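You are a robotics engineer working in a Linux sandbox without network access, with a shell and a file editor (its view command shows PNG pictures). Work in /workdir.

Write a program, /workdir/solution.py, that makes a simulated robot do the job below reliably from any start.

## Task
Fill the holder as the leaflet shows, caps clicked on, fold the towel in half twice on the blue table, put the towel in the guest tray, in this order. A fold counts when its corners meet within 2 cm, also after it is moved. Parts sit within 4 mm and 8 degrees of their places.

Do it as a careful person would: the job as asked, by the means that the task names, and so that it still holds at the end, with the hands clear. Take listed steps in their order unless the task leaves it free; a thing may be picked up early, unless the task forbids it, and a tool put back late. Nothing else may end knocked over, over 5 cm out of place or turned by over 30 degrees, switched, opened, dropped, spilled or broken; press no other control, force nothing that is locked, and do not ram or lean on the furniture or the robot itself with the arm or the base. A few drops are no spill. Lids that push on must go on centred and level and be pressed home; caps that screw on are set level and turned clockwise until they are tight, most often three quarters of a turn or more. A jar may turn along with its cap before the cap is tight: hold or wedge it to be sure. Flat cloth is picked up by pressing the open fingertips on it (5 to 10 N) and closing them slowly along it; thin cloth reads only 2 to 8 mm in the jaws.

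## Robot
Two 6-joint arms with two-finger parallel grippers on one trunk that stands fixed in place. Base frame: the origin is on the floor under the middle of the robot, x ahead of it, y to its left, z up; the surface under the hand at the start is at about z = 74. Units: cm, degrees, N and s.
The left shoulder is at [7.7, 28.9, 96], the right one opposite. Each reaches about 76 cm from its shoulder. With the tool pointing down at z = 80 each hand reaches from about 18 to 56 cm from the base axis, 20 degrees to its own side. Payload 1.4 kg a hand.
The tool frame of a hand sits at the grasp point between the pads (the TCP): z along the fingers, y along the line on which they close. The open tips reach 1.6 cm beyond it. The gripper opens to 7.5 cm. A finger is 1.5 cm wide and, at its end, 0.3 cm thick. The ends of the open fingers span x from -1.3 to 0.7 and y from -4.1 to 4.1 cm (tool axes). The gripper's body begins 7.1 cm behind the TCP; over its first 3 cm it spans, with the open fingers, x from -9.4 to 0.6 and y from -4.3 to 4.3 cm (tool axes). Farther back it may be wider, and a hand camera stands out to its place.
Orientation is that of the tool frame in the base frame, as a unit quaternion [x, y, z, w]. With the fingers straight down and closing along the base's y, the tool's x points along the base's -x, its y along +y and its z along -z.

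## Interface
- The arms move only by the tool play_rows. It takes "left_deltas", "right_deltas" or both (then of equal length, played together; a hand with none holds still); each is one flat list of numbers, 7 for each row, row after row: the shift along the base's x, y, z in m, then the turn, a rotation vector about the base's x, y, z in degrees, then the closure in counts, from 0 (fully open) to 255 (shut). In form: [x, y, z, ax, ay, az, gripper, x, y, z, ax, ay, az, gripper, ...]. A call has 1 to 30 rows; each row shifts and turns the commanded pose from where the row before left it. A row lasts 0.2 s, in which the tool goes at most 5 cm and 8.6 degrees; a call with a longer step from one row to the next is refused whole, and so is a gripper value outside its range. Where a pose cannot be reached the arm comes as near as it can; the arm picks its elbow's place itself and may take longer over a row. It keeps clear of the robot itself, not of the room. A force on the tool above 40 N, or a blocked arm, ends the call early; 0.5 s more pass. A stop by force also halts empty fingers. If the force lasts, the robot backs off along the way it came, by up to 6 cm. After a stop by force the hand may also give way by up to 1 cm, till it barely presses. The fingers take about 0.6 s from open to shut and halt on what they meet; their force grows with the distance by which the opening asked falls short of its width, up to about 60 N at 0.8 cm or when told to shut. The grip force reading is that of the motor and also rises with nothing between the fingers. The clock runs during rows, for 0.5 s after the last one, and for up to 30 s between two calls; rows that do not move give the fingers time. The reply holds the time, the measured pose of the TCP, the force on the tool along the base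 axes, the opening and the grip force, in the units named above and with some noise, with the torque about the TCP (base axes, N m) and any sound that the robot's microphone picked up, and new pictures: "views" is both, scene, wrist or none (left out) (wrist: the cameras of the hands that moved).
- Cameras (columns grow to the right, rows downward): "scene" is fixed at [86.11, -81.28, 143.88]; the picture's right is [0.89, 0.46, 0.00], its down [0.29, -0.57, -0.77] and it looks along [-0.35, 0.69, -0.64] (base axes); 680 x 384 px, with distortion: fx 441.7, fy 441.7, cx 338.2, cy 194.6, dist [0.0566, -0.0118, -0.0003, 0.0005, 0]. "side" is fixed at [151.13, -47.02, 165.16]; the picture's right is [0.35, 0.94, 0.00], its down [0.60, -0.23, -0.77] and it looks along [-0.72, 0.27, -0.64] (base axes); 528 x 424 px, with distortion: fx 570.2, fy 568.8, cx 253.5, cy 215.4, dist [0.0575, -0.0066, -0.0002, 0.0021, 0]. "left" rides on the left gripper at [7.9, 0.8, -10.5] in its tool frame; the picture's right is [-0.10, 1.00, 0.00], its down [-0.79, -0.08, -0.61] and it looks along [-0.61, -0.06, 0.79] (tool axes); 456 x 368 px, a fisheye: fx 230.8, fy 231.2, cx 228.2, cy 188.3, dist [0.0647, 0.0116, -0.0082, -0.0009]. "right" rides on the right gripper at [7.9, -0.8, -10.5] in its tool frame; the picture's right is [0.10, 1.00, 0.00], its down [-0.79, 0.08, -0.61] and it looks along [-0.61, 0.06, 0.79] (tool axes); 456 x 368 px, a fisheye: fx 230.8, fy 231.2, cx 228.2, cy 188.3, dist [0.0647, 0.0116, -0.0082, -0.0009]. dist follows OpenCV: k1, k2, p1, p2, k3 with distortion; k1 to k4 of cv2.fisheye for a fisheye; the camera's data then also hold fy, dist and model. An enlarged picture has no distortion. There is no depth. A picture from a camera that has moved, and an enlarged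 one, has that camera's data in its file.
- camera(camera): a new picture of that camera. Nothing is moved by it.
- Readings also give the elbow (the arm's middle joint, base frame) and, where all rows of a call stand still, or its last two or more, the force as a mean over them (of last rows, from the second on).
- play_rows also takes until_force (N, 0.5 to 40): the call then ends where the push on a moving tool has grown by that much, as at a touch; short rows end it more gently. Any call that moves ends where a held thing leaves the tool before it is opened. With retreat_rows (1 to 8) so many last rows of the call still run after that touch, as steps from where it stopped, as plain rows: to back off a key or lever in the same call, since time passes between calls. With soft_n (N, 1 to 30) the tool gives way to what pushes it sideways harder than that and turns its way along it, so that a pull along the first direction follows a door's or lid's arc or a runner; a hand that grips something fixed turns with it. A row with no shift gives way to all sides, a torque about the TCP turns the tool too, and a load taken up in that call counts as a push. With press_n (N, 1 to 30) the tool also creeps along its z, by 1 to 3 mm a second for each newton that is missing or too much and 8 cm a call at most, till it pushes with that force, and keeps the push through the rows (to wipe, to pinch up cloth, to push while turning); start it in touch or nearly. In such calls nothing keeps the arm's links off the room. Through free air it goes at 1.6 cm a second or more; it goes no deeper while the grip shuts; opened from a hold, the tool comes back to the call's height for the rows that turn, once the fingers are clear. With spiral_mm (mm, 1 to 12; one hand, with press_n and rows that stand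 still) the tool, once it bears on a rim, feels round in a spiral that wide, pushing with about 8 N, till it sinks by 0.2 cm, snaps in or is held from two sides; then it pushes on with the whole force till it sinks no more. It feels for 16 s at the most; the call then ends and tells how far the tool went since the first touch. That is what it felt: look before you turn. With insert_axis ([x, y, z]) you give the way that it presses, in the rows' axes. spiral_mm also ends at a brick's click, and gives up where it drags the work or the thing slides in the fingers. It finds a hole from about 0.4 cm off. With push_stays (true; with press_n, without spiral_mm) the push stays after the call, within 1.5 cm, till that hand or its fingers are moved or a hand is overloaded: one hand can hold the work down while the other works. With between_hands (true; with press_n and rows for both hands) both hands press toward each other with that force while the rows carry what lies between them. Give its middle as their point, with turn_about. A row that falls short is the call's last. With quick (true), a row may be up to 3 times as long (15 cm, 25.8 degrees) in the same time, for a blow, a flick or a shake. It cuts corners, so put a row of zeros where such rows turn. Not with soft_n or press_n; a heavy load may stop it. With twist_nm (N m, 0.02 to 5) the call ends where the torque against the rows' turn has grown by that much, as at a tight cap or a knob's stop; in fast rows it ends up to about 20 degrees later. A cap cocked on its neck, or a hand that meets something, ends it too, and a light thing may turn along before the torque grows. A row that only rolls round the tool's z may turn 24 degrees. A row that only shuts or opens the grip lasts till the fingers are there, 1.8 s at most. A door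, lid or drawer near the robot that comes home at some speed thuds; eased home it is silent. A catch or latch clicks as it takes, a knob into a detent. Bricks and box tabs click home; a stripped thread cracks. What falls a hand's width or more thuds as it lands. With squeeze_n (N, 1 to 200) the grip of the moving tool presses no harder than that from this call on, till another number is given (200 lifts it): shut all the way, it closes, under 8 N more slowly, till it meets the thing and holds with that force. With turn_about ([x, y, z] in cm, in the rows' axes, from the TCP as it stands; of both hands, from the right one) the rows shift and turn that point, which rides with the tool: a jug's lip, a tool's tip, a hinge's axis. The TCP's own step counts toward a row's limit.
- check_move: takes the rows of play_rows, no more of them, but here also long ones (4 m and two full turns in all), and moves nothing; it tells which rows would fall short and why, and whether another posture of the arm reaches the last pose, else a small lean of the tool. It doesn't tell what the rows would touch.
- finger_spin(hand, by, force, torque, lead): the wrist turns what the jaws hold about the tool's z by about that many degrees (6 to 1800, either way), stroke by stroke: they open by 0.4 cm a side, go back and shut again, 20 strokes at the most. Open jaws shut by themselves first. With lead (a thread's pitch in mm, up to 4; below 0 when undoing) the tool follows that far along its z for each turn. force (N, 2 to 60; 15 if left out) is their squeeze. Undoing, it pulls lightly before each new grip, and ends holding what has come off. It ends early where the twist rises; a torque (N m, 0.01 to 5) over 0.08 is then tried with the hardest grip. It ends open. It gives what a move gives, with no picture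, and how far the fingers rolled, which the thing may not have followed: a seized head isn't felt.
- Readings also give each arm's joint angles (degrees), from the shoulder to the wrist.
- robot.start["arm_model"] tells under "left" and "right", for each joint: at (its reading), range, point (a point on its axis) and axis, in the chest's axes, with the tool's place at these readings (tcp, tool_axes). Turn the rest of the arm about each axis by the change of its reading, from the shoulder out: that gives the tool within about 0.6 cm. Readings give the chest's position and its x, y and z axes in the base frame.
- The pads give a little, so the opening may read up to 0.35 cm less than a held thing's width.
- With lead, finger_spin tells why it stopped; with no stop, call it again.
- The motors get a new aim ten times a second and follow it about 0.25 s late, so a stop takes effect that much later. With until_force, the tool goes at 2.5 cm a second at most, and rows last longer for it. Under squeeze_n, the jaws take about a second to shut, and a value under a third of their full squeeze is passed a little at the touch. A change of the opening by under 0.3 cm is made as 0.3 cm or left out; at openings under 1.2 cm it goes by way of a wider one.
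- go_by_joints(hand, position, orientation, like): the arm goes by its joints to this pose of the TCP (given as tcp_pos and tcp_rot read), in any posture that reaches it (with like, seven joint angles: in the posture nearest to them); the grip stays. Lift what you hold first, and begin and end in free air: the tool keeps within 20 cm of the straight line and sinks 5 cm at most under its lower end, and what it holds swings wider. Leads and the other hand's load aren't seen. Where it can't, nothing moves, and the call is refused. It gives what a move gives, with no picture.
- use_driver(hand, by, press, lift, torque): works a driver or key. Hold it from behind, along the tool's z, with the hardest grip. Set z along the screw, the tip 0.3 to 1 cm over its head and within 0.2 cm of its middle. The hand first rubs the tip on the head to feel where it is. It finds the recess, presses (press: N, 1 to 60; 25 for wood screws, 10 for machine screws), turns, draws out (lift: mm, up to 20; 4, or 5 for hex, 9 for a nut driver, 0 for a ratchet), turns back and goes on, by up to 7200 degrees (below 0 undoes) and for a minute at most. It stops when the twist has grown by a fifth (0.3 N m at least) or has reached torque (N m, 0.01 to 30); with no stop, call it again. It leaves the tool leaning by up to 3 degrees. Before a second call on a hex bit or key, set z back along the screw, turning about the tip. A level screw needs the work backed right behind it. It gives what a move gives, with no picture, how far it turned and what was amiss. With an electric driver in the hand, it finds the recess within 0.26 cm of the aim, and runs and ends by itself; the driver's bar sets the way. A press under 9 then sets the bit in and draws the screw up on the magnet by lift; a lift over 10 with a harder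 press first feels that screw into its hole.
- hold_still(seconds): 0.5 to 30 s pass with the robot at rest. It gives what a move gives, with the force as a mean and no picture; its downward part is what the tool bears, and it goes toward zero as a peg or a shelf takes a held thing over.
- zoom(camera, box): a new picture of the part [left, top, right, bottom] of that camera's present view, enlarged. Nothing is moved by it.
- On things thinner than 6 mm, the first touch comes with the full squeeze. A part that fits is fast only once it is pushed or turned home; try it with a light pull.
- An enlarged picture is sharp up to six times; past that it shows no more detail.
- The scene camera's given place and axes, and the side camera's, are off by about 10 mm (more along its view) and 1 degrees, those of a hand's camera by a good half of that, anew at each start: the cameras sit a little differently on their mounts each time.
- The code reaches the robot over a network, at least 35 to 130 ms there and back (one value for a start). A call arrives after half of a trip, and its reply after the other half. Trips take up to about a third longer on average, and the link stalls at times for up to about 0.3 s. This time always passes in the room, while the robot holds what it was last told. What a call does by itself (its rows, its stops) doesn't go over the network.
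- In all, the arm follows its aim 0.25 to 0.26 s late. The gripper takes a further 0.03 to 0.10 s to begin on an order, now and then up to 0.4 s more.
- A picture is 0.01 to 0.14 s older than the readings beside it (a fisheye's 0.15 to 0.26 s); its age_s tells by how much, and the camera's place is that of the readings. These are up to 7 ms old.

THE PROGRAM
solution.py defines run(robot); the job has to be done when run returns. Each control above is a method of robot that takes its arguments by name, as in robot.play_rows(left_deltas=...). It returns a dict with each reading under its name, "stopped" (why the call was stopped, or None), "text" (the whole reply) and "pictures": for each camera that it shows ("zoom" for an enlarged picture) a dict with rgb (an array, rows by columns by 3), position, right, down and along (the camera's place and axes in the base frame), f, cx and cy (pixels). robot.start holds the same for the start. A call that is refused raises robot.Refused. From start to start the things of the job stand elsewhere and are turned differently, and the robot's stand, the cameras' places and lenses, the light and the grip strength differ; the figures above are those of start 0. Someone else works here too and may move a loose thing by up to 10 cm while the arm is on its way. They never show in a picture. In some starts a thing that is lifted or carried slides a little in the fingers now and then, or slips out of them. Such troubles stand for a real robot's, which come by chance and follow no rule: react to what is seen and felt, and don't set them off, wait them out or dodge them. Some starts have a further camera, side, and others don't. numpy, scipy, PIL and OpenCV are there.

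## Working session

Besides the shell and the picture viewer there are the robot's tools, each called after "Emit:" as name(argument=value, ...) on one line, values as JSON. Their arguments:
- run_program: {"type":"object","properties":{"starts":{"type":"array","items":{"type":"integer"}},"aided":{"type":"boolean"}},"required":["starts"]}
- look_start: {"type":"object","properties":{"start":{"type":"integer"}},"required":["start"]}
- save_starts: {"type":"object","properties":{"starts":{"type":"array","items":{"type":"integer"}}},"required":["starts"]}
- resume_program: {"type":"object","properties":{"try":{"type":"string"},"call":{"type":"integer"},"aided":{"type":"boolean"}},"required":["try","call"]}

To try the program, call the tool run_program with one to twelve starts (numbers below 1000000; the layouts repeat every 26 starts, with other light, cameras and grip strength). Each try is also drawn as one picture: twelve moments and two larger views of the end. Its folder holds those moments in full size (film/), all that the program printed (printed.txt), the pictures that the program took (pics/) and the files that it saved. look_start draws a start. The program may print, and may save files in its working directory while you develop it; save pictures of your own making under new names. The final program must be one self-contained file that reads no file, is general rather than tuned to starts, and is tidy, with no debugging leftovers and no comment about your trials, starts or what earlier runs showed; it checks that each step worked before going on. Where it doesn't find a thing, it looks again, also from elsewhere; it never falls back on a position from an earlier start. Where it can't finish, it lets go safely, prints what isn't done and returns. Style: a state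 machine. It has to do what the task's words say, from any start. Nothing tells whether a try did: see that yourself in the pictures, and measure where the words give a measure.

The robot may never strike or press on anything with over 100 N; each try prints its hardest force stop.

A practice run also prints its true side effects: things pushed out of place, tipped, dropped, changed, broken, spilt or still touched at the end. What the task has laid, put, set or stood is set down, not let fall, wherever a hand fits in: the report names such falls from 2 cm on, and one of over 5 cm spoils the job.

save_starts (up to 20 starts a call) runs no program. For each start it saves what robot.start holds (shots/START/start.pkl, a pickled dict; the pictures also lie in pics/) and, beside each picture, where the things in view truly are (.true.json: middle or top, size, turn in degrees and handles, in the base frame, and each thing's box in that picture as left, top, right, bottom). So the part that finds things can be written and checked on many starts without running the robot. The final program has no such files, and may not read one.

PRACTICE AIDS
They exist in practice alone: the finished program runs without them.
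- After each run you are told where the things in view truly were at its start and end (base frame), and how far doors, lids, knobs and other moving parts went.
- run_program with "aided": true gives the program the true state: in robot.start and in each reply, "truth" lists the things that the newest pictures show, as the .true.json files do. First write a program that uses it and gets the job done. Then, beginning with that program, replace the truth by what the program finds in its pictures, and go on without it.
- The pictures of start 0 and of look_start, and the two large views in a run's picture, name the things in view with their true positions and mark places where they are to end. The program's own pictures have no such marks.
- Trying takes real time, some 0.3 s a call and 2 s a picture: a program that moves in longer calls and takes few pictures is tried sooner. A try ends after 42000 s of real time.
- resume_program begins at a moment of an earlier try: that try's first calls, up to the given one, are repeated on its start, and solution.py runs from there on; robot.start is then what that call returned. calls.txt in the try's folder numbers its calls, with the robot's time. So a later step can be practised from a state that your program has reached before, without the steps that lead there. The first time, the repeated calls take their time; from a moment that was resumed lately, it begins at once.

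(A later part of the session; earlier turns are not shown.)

```bash
cd /workdir && cat src/g_towel.py src/h_strokes.py
```

```text
# ---------------------------------------------------------------------------------------------
# Seeing the towel
# ---------------------------------------------------------------------------------------------

LONG, SHORT = 39.5, 26.0
DIAGONAL = np.hypot(LONG, SHORT)
FOLDED_DEPTH = 12.55
LAYER = 0.7
CELL = 0.25
# The least score of a corner that lies flat.
FLAT = 0.68
# How far from a corner the long edge is pinched.
INSET = 1.8
BANDS = np.array([0.15, 0.45, 0.9])


def disc(radius):
    return cv2.getStructuringElement(cv2.MORPH_ELLIPSE, (2 * round(radius / CELL) + 1,) * 2)


def corner_plan(side):
    """A square tip of cloth on the bare table, with a white stripe that runs beside its short edge."""
    def band(sign):
        return np.r_[grid(np.arange(1, 7.5), sign * BANDS), grid(-sign * BANDS, [-1, -2, -3, -4, -8.5, -9.5])]

    plan = [(np.array([[0.5, -0.5], [0.5, -1], [1, -0.5]]), {YELLOW: 0.1, TABLE: -0.1}),
            (band(-1), {YELLOW: 0.35, TABLE: -0.35}), (band(1), {YELLOW: -0.35, TABLE: 0.35}),
            (grid([0.9, 1.8, 2.7, 3.6], -np.linspace(4.4, 7.9, 8)), {WHITE: 0.6, OTHER: 0.6, TABLE: -0.3})]
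    return [(points * (1, side), worth) for points, worth in plan]


class Corner:
    """A corner that lies flat. Its x runs along the short edge; side is 1 if the cloth lies right of that."""

    def __init__(self, pose, side, score=0.0):
        self.pose, self.side, self.score = pose, side, score
        self.point, self.heading = place(pose), azimuth(pose[..., :3, 0])

    @classmethod
    def pair(cls, middle, length=LONG):
        """The left and the right end of an edge."""
        return [cls(middle @ shift([0, side * length / 2, 0]), side) for side in (1, -1)]

    def moved(self, along, outward):
        return Corner(self.pose @ shift([along, self.side * outward, 0]), self.side)

    def opposite(self):
        """Once the towel is folded: the corner at the other end of the short edge."""
        return Corner(self.pose @ shift([FOLDED_DEPTH, 0, 0]) @ turn(2, 180), -self.side, self.score)

    def points_to(self, point):
        """By how many degrees its long edge misses a point."""
        return abs(wrap(azimuth(point - self.point) - self.heading + 90 * self.side))

    def hem(self, facing):
        """Axes for a pinch across the short edge (0), or across the long one by a hand that faces left (1) or right (-1)."""
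        return Corner(self.pose @ shift([0, -self.side * INSET, 0]) @ turn(2, 90 * facing), facing) if facing else self

    def frames(self, stroke):
        """Frames for the fingertips from rows of: way along the short edge, way outward, height and lean."""
        return self.pose[..., None, :, :] @ shift(stroke[:, :3] * (1, self.side, 1)) @ turn(0, -self.side * stroke[:, 3])

    def fitted(self, views, layers=1, reach=2.5, swing=12):
        z, template = TABLE_Z + LAYER * (layers - 0.5), corner_plan(self.side)
        plan, _ = match_plan(views, z, template, self.point, reach, self.heading + np.arange(-swing, swing + 1, 4), 0.3)
        plan, score = match_plan(views, z, template, plan, 0.5, plan[2] + np.arange(-4, 5), 0.1)
        return Corner(flat_pose(*plan), self.side, score)


def edge_between(left, right):
    """The middle of the edge between two corners, with x square to it."""
    return flat_pose(*(left.point + right.point)[:2] / 2, azimuth(left.point - right.point) - 90)


class Tip:
    """A place where the towel's outline juts out: perhaps one of its corners."""

    def __init__(self, footprint, point, fill):
        self.point, self.fill = at_height(point, TABLE_Z), fill
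        self.outward = azimuth(point - footprint.points[norm(footprint.points - point) < 5].mean(0))
        guesses = [Corner(flat_pose(*point[:2], self.outward - 135 * side), side) for side in (1, -1)]
        self.corner = max((guess.fitted(footprint.views, 1, 1.5, 20) for guess in guesses), key=lambda corner: corner.score)
        self.striped = footprint.stripe(self.corner, 6.0)

    @property
    def flat(self):
        return self.corner.score > FLAT and self.striped > 0.6 and self.fill > 0.25

    @property
    def likeness(self):
        """How much it looks like a corner, from 0 to 1."""
        return 1.0 if self.flat else np.clip((0.4 - self.fill) * 4, 0, 0.6) + 0.2 * max(self.striped, 0)


class Footprint:
    """The towel from above, as the part of a plane that all pictures show covered by it."""

    def __init__(self, views, around, z):
        axis = np.arange(-45, 45, CELL)
        self.views, self.cells = views, grid(axis + around[0], axis + around[1], [z]).reshape(len(axis), len(axis), 3)
        labels = np.array([view.label_at(self.cells) for view in views])
        sights, bare = (labels < DARK).sum(0), np.isin(labels, (TABLE, BROWN)).any(0)
        yellow = ((labels == YELLOW).sum(0) > 0.4 * sights) & ~bare
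        yellow = cv2.morphologyEx(yellow.astype(np.uint8), cv2.MORPH_OPEN, disc(0.25))
        cloth = cv2.morphologyEx(yellow, cv2.MORPH_CLOSE, disc(2.0)) & ~bare
        count, parts, stats, _ = cv2.connectedComponentsWithStats(cloth)
        self.mask = ndimage.binary_fill_holes(parts == (1 + stats[1:, 4].argmax() if count > 1 else -1))
        self.white = np.isin(labels, (WHITE, OTHER)).sum(0) > 0.4 * sights
        self.points = self.cells[self.mask]
        self.area = len(self.points) * CELL ** 2
        self.hidden = self.cells[(cv2.dilate(self.mask.astype(np.uint8), disc(1.5)) > 0) & (sights == 0)]

    @property
    def middle(self):
        return at_height(self.points.mean(0), TABLE_Z)

    def tips(self):
        fills = cv2.filter2D(self.mask.astype(np.float32), -1, disc(4) / disc(4).sum())
        outline = max(cv2.findContours(self.mask.astype(np.uint8), cv2.RETR_EXTERNAL, cv2.CHAIN_APPROX_NONE)[0], key=len)
        columns, rows = outline[:, 0].T
        fills = ndimage.gaussian_filter1d(fills[rows, columns], 1.5, mode='wrap')
        jutting = (fills == ndimage.minimum_filter1d(fills, 25, mode='wrap')) & (fills < 0.42)
        return [Tip(self, point, fill) for point, fill in zip(self.cells[rows, columns][jutting], fills[jutting])]

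    def box(self, heading):
        """The tightest rectangle round it: the middle of its near side, its depth and length; and the towel's least depth."""
        frames = turn(2, heading + np.arange(-44, 45, 0.5))
        frame = frames[np.ptp(carry(inverse(frames), self.points[::3]), axis=1)[:, :2].prod(1).argmin()]
        ahead, aside, _ = carry(inverse(frame), self.points).T
        counts, borders = np.histogram(aside, 6, (aside.min() + 2, aside.max() - 2))
        near = frame @ shift([ahead.min(), (aside.min() + aside.max()) / 2, TABLE_Z])
        return near, np.ptp(ahead), np.ptp(aside), counts.min() * CELL ** 2 / (borders[1] - borders[0])

    def still_there(self, view):
        core = self.cells[cv2.erode(self.mask.astype(np.uint8), disc(1.0)) > 0]
        labels = view.label_at(core)
        return np.sum(labels == TABLE) < 0.05 * np.sum(labels < DARK) + 100

    def stripe(self, corner, distance):
        """How plainly a white stripe meets a corner's long edge at about this distance from it."""
        aside = np.arange(-4, 4.1, 0.4)
        lines = carry(corner.pose, grid(np.arange(-0.5, 9, CELL), -corner.side * (distance + aside), [0]))
        index = tuple(np.round((lines - self.cells[0, 0])[:, :2] / CELL).astype(int).clip(0, len(self.cells) - 1).T)
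        cloth, white = (layer[index].reshape(-1, len(aside)) for layer in (self.mask, self.white))
        inward = np.cumsum(cloth, 0) * CELL
        whiteness = (cloth & white & (inward > 0.5) & (inward <= 4.5)).sum(0) * CELL / 4
        return whiteness[abs(aside) < 1.7].max() - np.median(whiteness)

    def promise(self, *tips):
        """How well the towel is likely to hang from two tips: best from the ends of a long edge that lies on top."""
        span = norm(tips[0].point - tips[1].point)
        value = (min(span, 44) - 38) / 10 + (tips[0].likeness + tips[1].likeness) / 2
        for tip, other in (tips, tips[::-1]):
            if tip.flat and tip.corner.points_to(other.point) < 18 and span < LONG + 1.5:
                side = tip.corner.side
                edge = Corner(flat_pose(*tip.point[:2], azimuth(other.point - tip.point) + 90 * side), side)
                return value + np.clip(3 * (self.stripe(edge, LONG / 2 - 0.5) - 0.3), -0.6, 1.5 * other.likeness)
        return value


def survey_towel(arms, around, layers):
    """Looks down on the towel from two places, and again wherever its outline is hidden."""
    aside = arms[0].scene.table[:3, 0] * (9 if layers < 4 else 3)
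    in_tray = arms[0].scene.within_tray(around) > 3
    views, targets = fixed_views(arms[0].link, arms[0].scene) if in_tray else [], [around - aside, around + aside]
    for _ in range(3):
        for target in targets:
            views += look_with_either(arms, target, 0.0, 2.0)
        footprint = Footprint(views or fixed_views(arms[0].link, arms[0].scene), around, around[2] + LAYER * layers / 2)
        if footprint.area < 100:
            around, views = spot_towel(arms), []
            targets = [around - aside, around + aside]
        elif len(footprint.hidden) * CELL ** 2 > 3:
            targets = footprint.hidden[np.argsort(footprint.hidden @ aside)[[0, -1]]]
        else:
            break
    if footprint.area < 100:
        raise Trouble('the towel is not to be seen')
    return footprint


def fixed_views(link, scene):
    return [scene.view(camera, link.picture(camera)) for camera in link.fixed_cameras]


def look_at_tray(arms):
    scene = arms[0].scene
    views = look_with_either(arms, place(scene.tray), 0.0, 2.0) + fixed_views(arms[0].link, scene)
    if not scene.find_tray(views, place(scene.tray), 14):
        raise Trouble('the tray is not to be seen')


def spot_towel(arms):
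    """Where the fixed cameras show the towel."""
    link, scene = arms[0].link, arms[0].scene
    footprint = Footprint(fixed_views(link, scene), carry(scene.holder, [0, -15, 0]), TABLE_Z + 1)
    if footprint.area < 20:
        raise Trouble('the towel is not to be seen')
    return footprint.middle


# ---------------------------------------------------------------------------------------------
# Planning the ways of the towel
# ---------------------------------------------------------------------------------------------

NIP = np.array([0.2, 0.0, 1.6])
TILTS = np.arange(-25, 76, 7.5)
SWIVELS_ON_CLOTH = np.arange(-60, 61, 20)
LEANS = np.array([-20, -10, 0, 12, 24, 36, 48])
# Degrees by which the hand's stance may stray: while the cloth lies, bends, hangs from both hands and from one.
FIRM, EASY, FREE, LOOSE = 5, 20, 35, 60
SHAKING_HEIGHTS = (48, 43, 38)
DEAR = 10


class EdgeGrip:
    """A pinch across an edge: one fingertip bears on the cloth, the other sweeps the hem up against it.

    The first rests so high over the table and drags the cloth for a share of the closing. The hand therefore leans more
    and more as it closes: by the degrees given at least, and further where the arm can.
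    """

    def __init__(self, layers, along, opening, lean, rest, press=5.0, drag=0.0, clear=1.0, floor=-0.3, rows=8):
        self.layers, self.along, self.opening, self.lean, self.press, self.clear = layers, along, opening, lean, press, clear
        self.hem, self.gaps = opening - clear, np.linspace(opening, min(1 + 0.3 * layers, 1.6), rows)
        leans = np.degrees(np.arcsin(rest / (self.gaps + 0.3)))
        self.outer_finger = stroke(along, clear - (1 - drag) * (opening - self.gaps), floor, leans, 0)
        self.start = np.array([[min(3.5, along + 2), -1, 10, leans[0], EASY], [along, -self.hem, 0, self.lean, FIRM]])


def stroke(along, outward, height, lean, give):
    """A way for the fingertips in the axes of a corner."""
    return np.stack(np.broadcast_arrays(along, outward, height, lean, give), -1).astype(float)


def first_fold_strokes(grip):
    """Peeling the towel up, laying its lower half away from the robot, and bringing the upper half back.

    The lower edge must meet the table on a shallow slope, or it would roll under.
    """
    angles, radius = np.radians([90, 70, 55, 35, 20, 0]), 12.25 - grip.hem
    peel = stroke(0, -grip.hem - np.array([1, 4]), [6, 14], grip.lean, 10)
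    lay = stroke(0, [4, 3, -0.5, -4, -6.5, -10.4, -13.5, -14.5], [27, 25.2, 24, 23, 22, 18.5, 15.5, 12.5], grip.lean, 10)
    arc = stroke(0, radius * np.cos(angles) - 12.25, 1.7 + 0.9 * radius * np.sin(angles), grip.lean, [10] * 5 + [FIRM])
    return np.r_[grip.start, peel], np.r_[lay, arc]


def second_fold_stroke(grip):
    """The pinch, an arc to the strip's other end, and the way out from under the hem."""
    angles, radius = np.radians(np.arange(18, 181, 18)), LONG / 2 - grip.hem - 1.05
    shares = (1 - np.cos(angles)) / 2
    arc = stroke(grip.along, -grip.hem - 2 * radius * shares, 2.8 * shares + 0.8 * radius * np.sin(angles),
                 np.linspace(grip.lean, 5, 10), [EASY] * 9 + [15])
    return np.r_[grip.start, arc, arc[-1:] + (0, -2.5, 3.5, 0, 0)]


def carry_strokes(grip):
    """Lifting the stack by its corners, and laying it down with the crease first."""
    sunk = np.array([-4, 0, 1.5, 3.5, 6, 10, 14, 17.7])
    ahead = 0.85 * sunk.clip(0) + 4 * (1 - np.exp(-(sunk + 1).clip(0) / 4))
    aside = np.interp(sunk, (2, 17.7), (1.6 * (6.7 - grip.along), 0))
    lift = stroke(grip.along + aside[0] * np.array([0, 0.1, 0.3, 0.6]), -grip.hem - np.array([1, 4, 9, 13]), [5, 11, 17, 23],
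                  grip.lean, [10, 15, EASY, EASY])
    lay = stroke(grip.along + aside, ahead - ahead[-1] - 3.2, 19 - sunk, np.linspace(35, 40, 8), [EASY] + [8] * 6 + [FIRM])
    return np.r_[grip.start, lift], lay


SHEET_GRIP = EdgeGrip(layers=1, along=2.0, opening=4.2, lean=15, rest=0.43)
HEM_GRIP = EdgeGrip(layers=1, along=0.0, opening=3.5, lean=15, rest=0.43)
STRIP_GRIP = EdgeGrip(layers=2, along=6.5, opening=5.0, lean=22, rest=0.8, drag=0.1)
STACK_GRIP = EdgeGrip(layers=4, along=5.0, opening=7.4, lean=26, rest=1.2, press=12.0, drag=0.25, rows=15)
# With both fingertips lightly on the cloth, only its top layer comes along.
TOP_GRIP = EdgeGrip(layers=0, along=2.0, opening=3.2, lean=0, rest=0.0, press=2.0, clear=-1.5, floor=-0.8)
PEEL, FIRST_FOLD = first_fold_strokes(HEM_GRIP)
SECOND_FOLD = second_fold_stroke(STRIP_GRIP)
LIFT_STACK, LAY_STACK = carry_strokes(STACK_GRIP)
PATS = stroke([4.5, 4.5, 4.5, 2, 2, 2], [-3, -3, -3, -2, -2, -2], [6, 2, 5, 5, 2, 6], 0, 0)


def effort(arm, poses, opening):
    """How awkward poses are for an arm: without end where they are out of reach or something is in the way."""
    angles, slack = arm.reach(poses)
    cost, near = np.full(slack.shape, np.inf), slack > 1
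    centres, radii = arm.balls(angles[near], opening)
    over_table = np.where(radii > 1.3, centres[..., 2] - TABLE_Z - 1.5, 9)
    room = (np.minimum(arm.scene.gap(centres, hollow=True), over_table) - radii) * np.where(radii < 0.7, 2.5, 1)
    room = np.minimum(room.min(-1), arm.body_room(angles[near], opening))
< truncated lines 288-295 >
...ven, and lean more or less.
    """

    def __init__(self, arm, frames, give, opening, swivels=(0,), leans=(0,)):
        stances, choices = grid([0], TILTS), grid(swivels, TILTS, leans)
        holds = turn(0, -choices[:, 2]) @ tool_pose(0 * UP, *choices[:, :2].T) @ shift(-NIP)
        self.options = frames[..., None, :, :] @ holds
        straying = (norm(stances[:, None] - choices[:, :2]) / np.reshape(give, (-1, 1, 1))) ** 2
        leaning = (choices[:, 2] / np.where(place(frames)[..., 2:] > TABLE_Z + 1, 30, 3)) ** 2
        cost = (effort(arm, self.options, opening) + leaning)[..., None, :] + straying
        self.picks, cost = cost.argmin(-1), cost.min(-1)
        self.costs = cost.mean(-2) + 0.3 * cost.max(-2) + abs(TILTS - 10) / 40
        self.arm, self.cost = arm, self.costs.min(-1)

    @classmethod
    def along(cls, arm, opening, *parts, **freedom):
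        """The course for strokes, each given with its corner."""
        frames = np.concatenate([corner.frames(rows) for corner, rows in parts], -3)
        return cls(arm, frames, np.concatenate([rows[:, 4] for _, rows in parts]), opening, **freedom)

    def poses(self, stance=None):
        stance = self.costs.argmin() if stance is None else stance
        if np.isinf(self.costs[stance]):
            raise Trouble(f'the {self.arm.hand} arm has no way with the towel')
        return self.options[np.arange(len(self.options)), self.picks[:, stance]]


def hem_course(arm, facing, *parts, leans=LEANS):
    """The course of a hand that holds the long edge beside a corner; each stroke is given with its corner."""
    course = Course.along(arm, HEM_GRIP.opening, *[(corner.hem(facing), rows) for corner, rows in parts], leans=facing * leans)
    course.facing = facing
    return course


def hanging_course(arm, facing, frames, give=FREE, pinches=np.empty((0, 4, 4)), opening=3.0):
    """A course on which the towel hangs from a hand that faces left (1), right (-1) or about ahead (0)."""
    freedom = dict(leans=facing * LEANS) if facing else dict(swivels=SWIVELS_ON_CLOTH)
    gives = [FIRM, 10, EASY][:len(pinches)] + [EASY if facing else give] * len(frames)
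    course = Course(arm, np.r_[pinches, frames @ turn(2, 90 * facing) @ turn(0, -12 * facing)], gives, opening, **freedom)
    course.facing = facing
    return course


def cheapest(courses):
    return min(courses, key=lambda course: course.cost)


def apart(courses):
    """The least distance between the two arms along their courses."""
    (left, left_radii), (right, right_radii) = (course.arm.balls(course.arm.reach(course.poses())[0], 3.5) for course in courses)
    return (norm(left[:, :, None] - right[:, None]) - left_radii[:, None] - right_radii).min()


def feasible(courses, dearest=DEAR):
    return all(course.cost < dearest for course in courses) and apart(courses) > 2


def room_round(scene, frames, length, depth):
    cloth = carry(frames, grid(np.linspace(0, depth, 6), np.linspace(-0.5, 0.5, 13) * length, [1]))
    return np.minimum(scene.gap(cloth), scene.inset(cloth) - 1.5).min(-1)


def sites(scene, length, depth):
    """Free rectangles on the table, as the middles of their near sides, and the room round them."""
    along, inset, yaw = grid(np.arange(-33, 25, 3), np.arange(4, 17, 1.5), [-16, -8, 0, 8, 16]).T
    along = along + carry(inverse(scene.table), place(scene.holder))[0]
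    frames = scene.table @ shift(np.c_[along, inset, 0 * yaw]) @ turn(2, 90 + yaw)
    room = room_round(scene, frames, length, depth)
    return frames[room > 1.5], room[room > 1.5]


class Berth:
    """An arm's ways of laying a stack in the tray: with its corners at either end, and a little askew if need be."""

    def __init__(self, arm, side):
        end, skew, aside, along = grid([0, 180], np.arange(-24, 25, 8), np.arange(-2.4, 2.5, 1.2), [-1.5, 0, 1.5]).T
        frames = (arm.scene.tray @ turn(2, end) @ shift(np.c_[aside, along, 0 * end]) @ turn(2, skew)
                  @ shift([-SHORT / 4 - 0.7, side * LONG / 4, 0]))
        sideways = abs(skew) / 6 + abs(aside)
        for allowed in (1.4, 2.8, 4.1):
            fits = sideways < allowed
            self.corners = [Corner(frame, side) for frame in frames[fits]]
            self.courses = [Course.along(arm, 4, (corner, LAY_STACK), leans=side * LEANS) for corner in self.corners]
            costs = np.array([course.costs for course in self.courses]) + (0.6 * sideways ** 2 + abs(along) / 3)[fits, None]
            if costs.min() < DEAR or norm(place(arm.scene.tray) - arm.linkage.base) > 85:
                break
        self.picks, self.costs = costs.argmin(0), costs.min(0)

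    def plan(self, stance):
        """The hand's poses, and where the stack's corners will lie."""
        return self.courses[self.picks[stance]].poses(stance), self.corners[self.picks[stance]]


def swing_to(arm, goal):
    """The way to a pose on which the hanging stack keeps off the bottles: the arm draws in or rises if need be."""
    shares, ways = np.linspace(0, 1, 13)[1:, None], []
    for delay, inward, lift in grid([1, 3], [0, 6, 12], [0, 4, 8]):
        angles = arm.angles + (arm.reach(goal)[0] - arm.angles) * shares ** (1, delay, delay, delay, 1, 1)
        poses = arm.drift @ arm.calibration.true_links(arm.hand, angles)[:, 6]
        poses = shift((lift * UP - inward * level(arm.heading_to(place(poses)))) * np.sin(np.pi * shares)) @ poses
        hem = place(poses @ shift(NIP))[:, None] + np.r_[4.5 * CIRCLE, 9 * CIRCLE] - (LONG / 2 + 1) * UP
        room = box_gap(arm.scene.holder, (-13, -1.7, -20), (13, 1.7, CEILING - TABLE_Z), hem).min(1)
        ways.append((effort(arm, poses, 1.5).clip(0, 50).max() + (delay + inward + lift) / 12 - room.clip(-9, 2.5).sum(), poses))
    return min(ways, key=lambda way: way[0])[1]


def hem_costs(arms, edges, rows, leans=LEANS[2::2]):
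    """What a stroke costs both arms from the ends of each of these long edges."""
    return sum(np.min([hem_course(arm, facing, (corner, rows), leans=leans).cost for facing in (1, -1)], 0)
               for arm, corner in zip(arms, Corner.pair(edges)))


def folding_site(arms):
    """Where the strip's open side should lie so that all that follows is in reach, and the side of its flap."""
    frames, room = sites(arms[0].scene, LONG + 2, SHORT / 2 + 0.5)
    first = 12 / np.minimum(room, 6) + hem_costs(arms, frames, FIRST_FOLD[[-1]])
    near = first < first.min() + DEAR
    frames, first = frames[near], 12 / np.minimum(room[near], 6) + hem_costs(arms, frames[near], FIRST_FOLD[[0, 7, -1]])
    frames, first = frames[np.isfinite(first)], first[np.isfinite(first)]
    ends, plans = Corner.pair(frames), []
    for flap, end in (ends, ends[::-1]):
        berths = {arm: Berth(arm, end.side).costs for arm in arms}
        carries = [(Course.along(arm, STACK_GRIP.opening, (end, LIFT_STACK[[1, -1]])).costs + berth).min(-1)
                   for arm, berth in berths.items() if np.isfinite(berth).any()]
        cost = first + np.min(carries, 0, initial=np.inf)
        for index in np.argsort(cost)[:min(40, np.isfinite(cost).sum())]:
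            flips = (Corner(flap.pose[index] @ shift([(0, 0, 0), (-2, 0, 0)]), flap.side), SECOND_FOLD[1::2])
            second = np.min([Course.along(arm, STRIP_GRIP.opening, flips).cost for arm in arms], 0).clip(0, (np.inf, DEAR)).mean()
            plans.append((cost[index] + second, index, flap.side))
    cost, index, side = min(plans, default=(np.inf, 0, 0))
    if np.isinf(cost):
        raise Trouble('there is no place to fold the towel')
    return frames[index], side


def spreading_stroke(hang, depth, run_up):
    """Laying a towel that hangs so far from two hands away from the robot; a long run-up keeps its lower edge flat."""
    heights = np.r_[hang + np.array([3, 1.2, -1.6, -4.5]), np.linspace(hang - 8, 2.5, 4)]
    ahead = np.r_[-run_up, 1 - run_up, 5.2 - run_up / 2, 9.3, hang - heights[4:] + (5.3, 5.5, 4.2, 2.5)]
    return stroke(np.minimum(ahead, depth - 2), 0, heights, 0, FREE)


def spreading_site(arms):
    """The place where the towel can be laid out deepest with its near corners easy to pinch, and that depth."""
    scene, (frames, _) = arms[0].scene, sites(arms[0].scene, LONG + 4, 16)
    pinches = sum(hem_costs(arms, frames @ shift(stray), PEEL[:2], LEANS[2:3]) for stray in ((-2, 1, 0), (3, -1, 0))) / 2
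    near = pinches < pinches.min() + DEAR
    frames, pinches, plans = frames[near], pinches[near], []
    for depth in (26, 24, 22, 19, 16):
        room = room_round(scene, frames, LONG + 4, depth)
        for index in np.flatnonzero(room > 1.5):
            plans.append((pinches[index] + 6 / min(room[index], 4) - depth / 2.5, index, depth))
    for _, index, depth in sorted(plans):
        strokes = [corner.frames(spreading_stroke(SHORT - 1.5, depth, 4)) for corner in Corner.pair(frames[index], LONG - 2)]
        if feasible([hanging_course(arm, 0, way) for arm, way in zip(arms, strokes)], DEAR / 2):
            return frames[index], depth
    raise Trouble('there is no place to spread the towel')


def plan_fold(arms, footprint, tips, site, least):
    """Both arms' courses for the first fold and the corners they start from, if a long edge lies flat."""
    for pair in permutations([tip for tip in tips if tip.flat and tip.corner.score > least], 2):
        left, right = corners = [tip.corner for tip in pair]
        in_line = max(left.points_to(right.point), right.points_to(left.point)) < 30
        if left.side > right.side and in_line and footprint.promise(*pair) > 2:
            courses = [cheapest(hem_course(arm, facing, (corner, PEEL), (end, FIRST_FOLD)) for facing in (1, -1))
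                       for arm, corner, end in zip(arms, corners, Corner.pair(site))]
            if feasible(courses):
                return courses, corners
    return None


def course_from(arm, tip, frames, give, other=None, top=None):
    """The easiest course that begins with a pinch at a tip of the towel and goes on through these frames.

    The towel hangs smoothest from a pinch across the edge that leads to the other hand's tip.
    Given the height of the top layer, the hand takes only that.
    """
    def side_for(heading):
        return 1 if wrap(heading - azimuth(frames[0, :3, 0])) > 0 else -1

    def way(grip, nip, outward, price):
        side = side_for(outward)
        return grip, Corner(flat_pose(*nip[:2], outward - 90 * side) @ shift([-grip.along, side * grip.hem, 0]), side), 0, price

    corner = tip.corner
    ways = [way(TOP_GRIP if top else STRIP_GRIP, tip.point - 4 * level(tip.outward), tip.outward + swing, 2 + abs(swing) / 25)
            for swing in (0, -25, 25, -50, 50)]
    if tip.flat and not top:
        ways.append(way(SHEET_GRIP, place(corner.frames(SHEET_GRIP.start)[1]), corner.heading + 90 * corner.side, 1.5))
    if tip.flat and other and corner.points_to(other.point) < 20:
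        ways += [(HEM_GRIP, hem, side_for(hem.heading), -1) for hem in map(corner.hem, (1, -1))]
    courses = []
    for grip, hem, facing, price in ways:
        hem = Corner(raised(hem.pose, top or 0), hem.side)
        pinches = raised(hem.frames(grip.start)[1], np.array([0, 4, 10.5]))
        course = hanging_course(arm, facing, frames, give, pinches, grip.opening + 2)
        fingers = place(hem.frames(stroke(grip.along, np.linspace(-grip.hem, grip.clear, 6), 0, 0, 0)))
        astride_rim = abs(arm.scene.within_tray(fingers)).min() < 1.5
        course.grip, course.hem, course.cost = grip, hem, course.cost + price + DEAR * astride_rim
        courses.append(course)
    return cheapest(courses)


def plan_spread(arms, tips, site):
    """Both arms' courses from a pinch at two tips of the towel to where it hangs over the site."""
    tips = sorted(tips, key=lambda tip: -tip.point @ site[:3, 1])
    middles = raised(between(edge_between(*tips), site @ shift([-1.5, 0, 0]), [0.1, 0.3, 0.55, 0.8, 1]),
                     np.array([17, 23, 27, 29, 29]))
    ends = Corner.pair(middles, norm(tips[0].point - tips[1].point) - 8)
    courses = [course_from(arm, tip, end.pose, FREE, other) for arm, tip, other, end in zip(arms, tips, tips[::-1], ends)]
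    return courses if feasible(courses) else None


def plan_laying(holds, site, depth, span):
    """Courses that lay the hanging towel out: from lower down, less deep, to one side or more steeply if need be.

    The ends of a diagonal are pinched again afterward, so they are kept well off the far things.
    """
    hang = np.clip(LONG * SHORT / (span + 3) - 1.5, 22, 33)
    depth = min(depth, 20) if span > LONG + 1 else depth
    changes = grid([0, 2, 5], [0, 4, 8, 12], [0, 3, -3, 7, -7], [0, 3, 6])
    for lower, shorter, aside, steeper in changes[np.argsort(abs(changes) @ (2, 1, 0.7, 0.6))]:
        way = spreading_stroke(hang - lower, depth - shorter, 7.5 - steeper)
        courses = [hanging_course(hold.arm, hold.facing, end.frames(way))
                   for hold, end in zip(holds, Corner.pair(site @ shift([0, aside, 0]), span))]
        if feasible(courses):
            return courses
    raise Trouble('there is no room to lay the towel out')


def shaking_lane(scene, site, depth):
    """The ends of a free line across the middle of the spreading site."""
    lanes = carry(site @ shift(grid([min(depth, 22) / 2], [0, 3, -3, 6, -6, 9, -9], [0])), [(0, 24, 0), (0, -24, 0)])
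    return lanes[scene.gap(lanes + UP).min(1).clip(0, 6).argmax()]


def halves(lane):
    return np.linspace(*lane, 5)[[[0, 2], [1, 3], [2, 4]]]


def shaking_frames(arm, nip, lanes, height):
    """Ways from a pinch up to where the towel hangs free, and down a slope that lays it out in a lane."""
    shares = np.array([(0.1, 0.1, 0.45), (0.3, 0.3, 0.68), (0.65, 0.65, 0.88), (1, 1, 1)])
    for lane in lanes:
        for start, end in (lane, lane[::-1]):
            points = np.r_[nip + (start + height * UP - nip) * shares, np.linspace(start + height * UP, end + 2 * UP, 7)[1:]]
            yield shift(points) @ turn(2, arm.heading_to(points))


def plan_shake(arms, tips, lanes, top=None):
    """The easiest course that hangs the towel from one of its tips, the first if it can be, and lays it in a lane."""
    for tip in tips:
        for height in SHAKING_HEIGHTS:
            course = cheapest(course_from(arm, tip, frames, LOOSE, top=top) for arm in arms
                              for frames in shaking_frames(arm, tip.point - 3 * level(tip.outward), lanes, height))
            if course.cost < DEAR:
                return course
    return None


def plan_rescue(arms, lane):
    """The easiest course on which one of the hands that still hold the towel lays it in a lane, or in a part of it."""
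    for lanes, height in product(([lane], halves(lane)), SHAKING_HEIGHTS):
        course = cheapest(hanging_course(arm, 0, frames, LOOSE) for arm in arms
                          for frames in shaking_frames(arm, nip_of(arm), lanes, height))
        if course.cost < DEAR:
            return course
    return None
```

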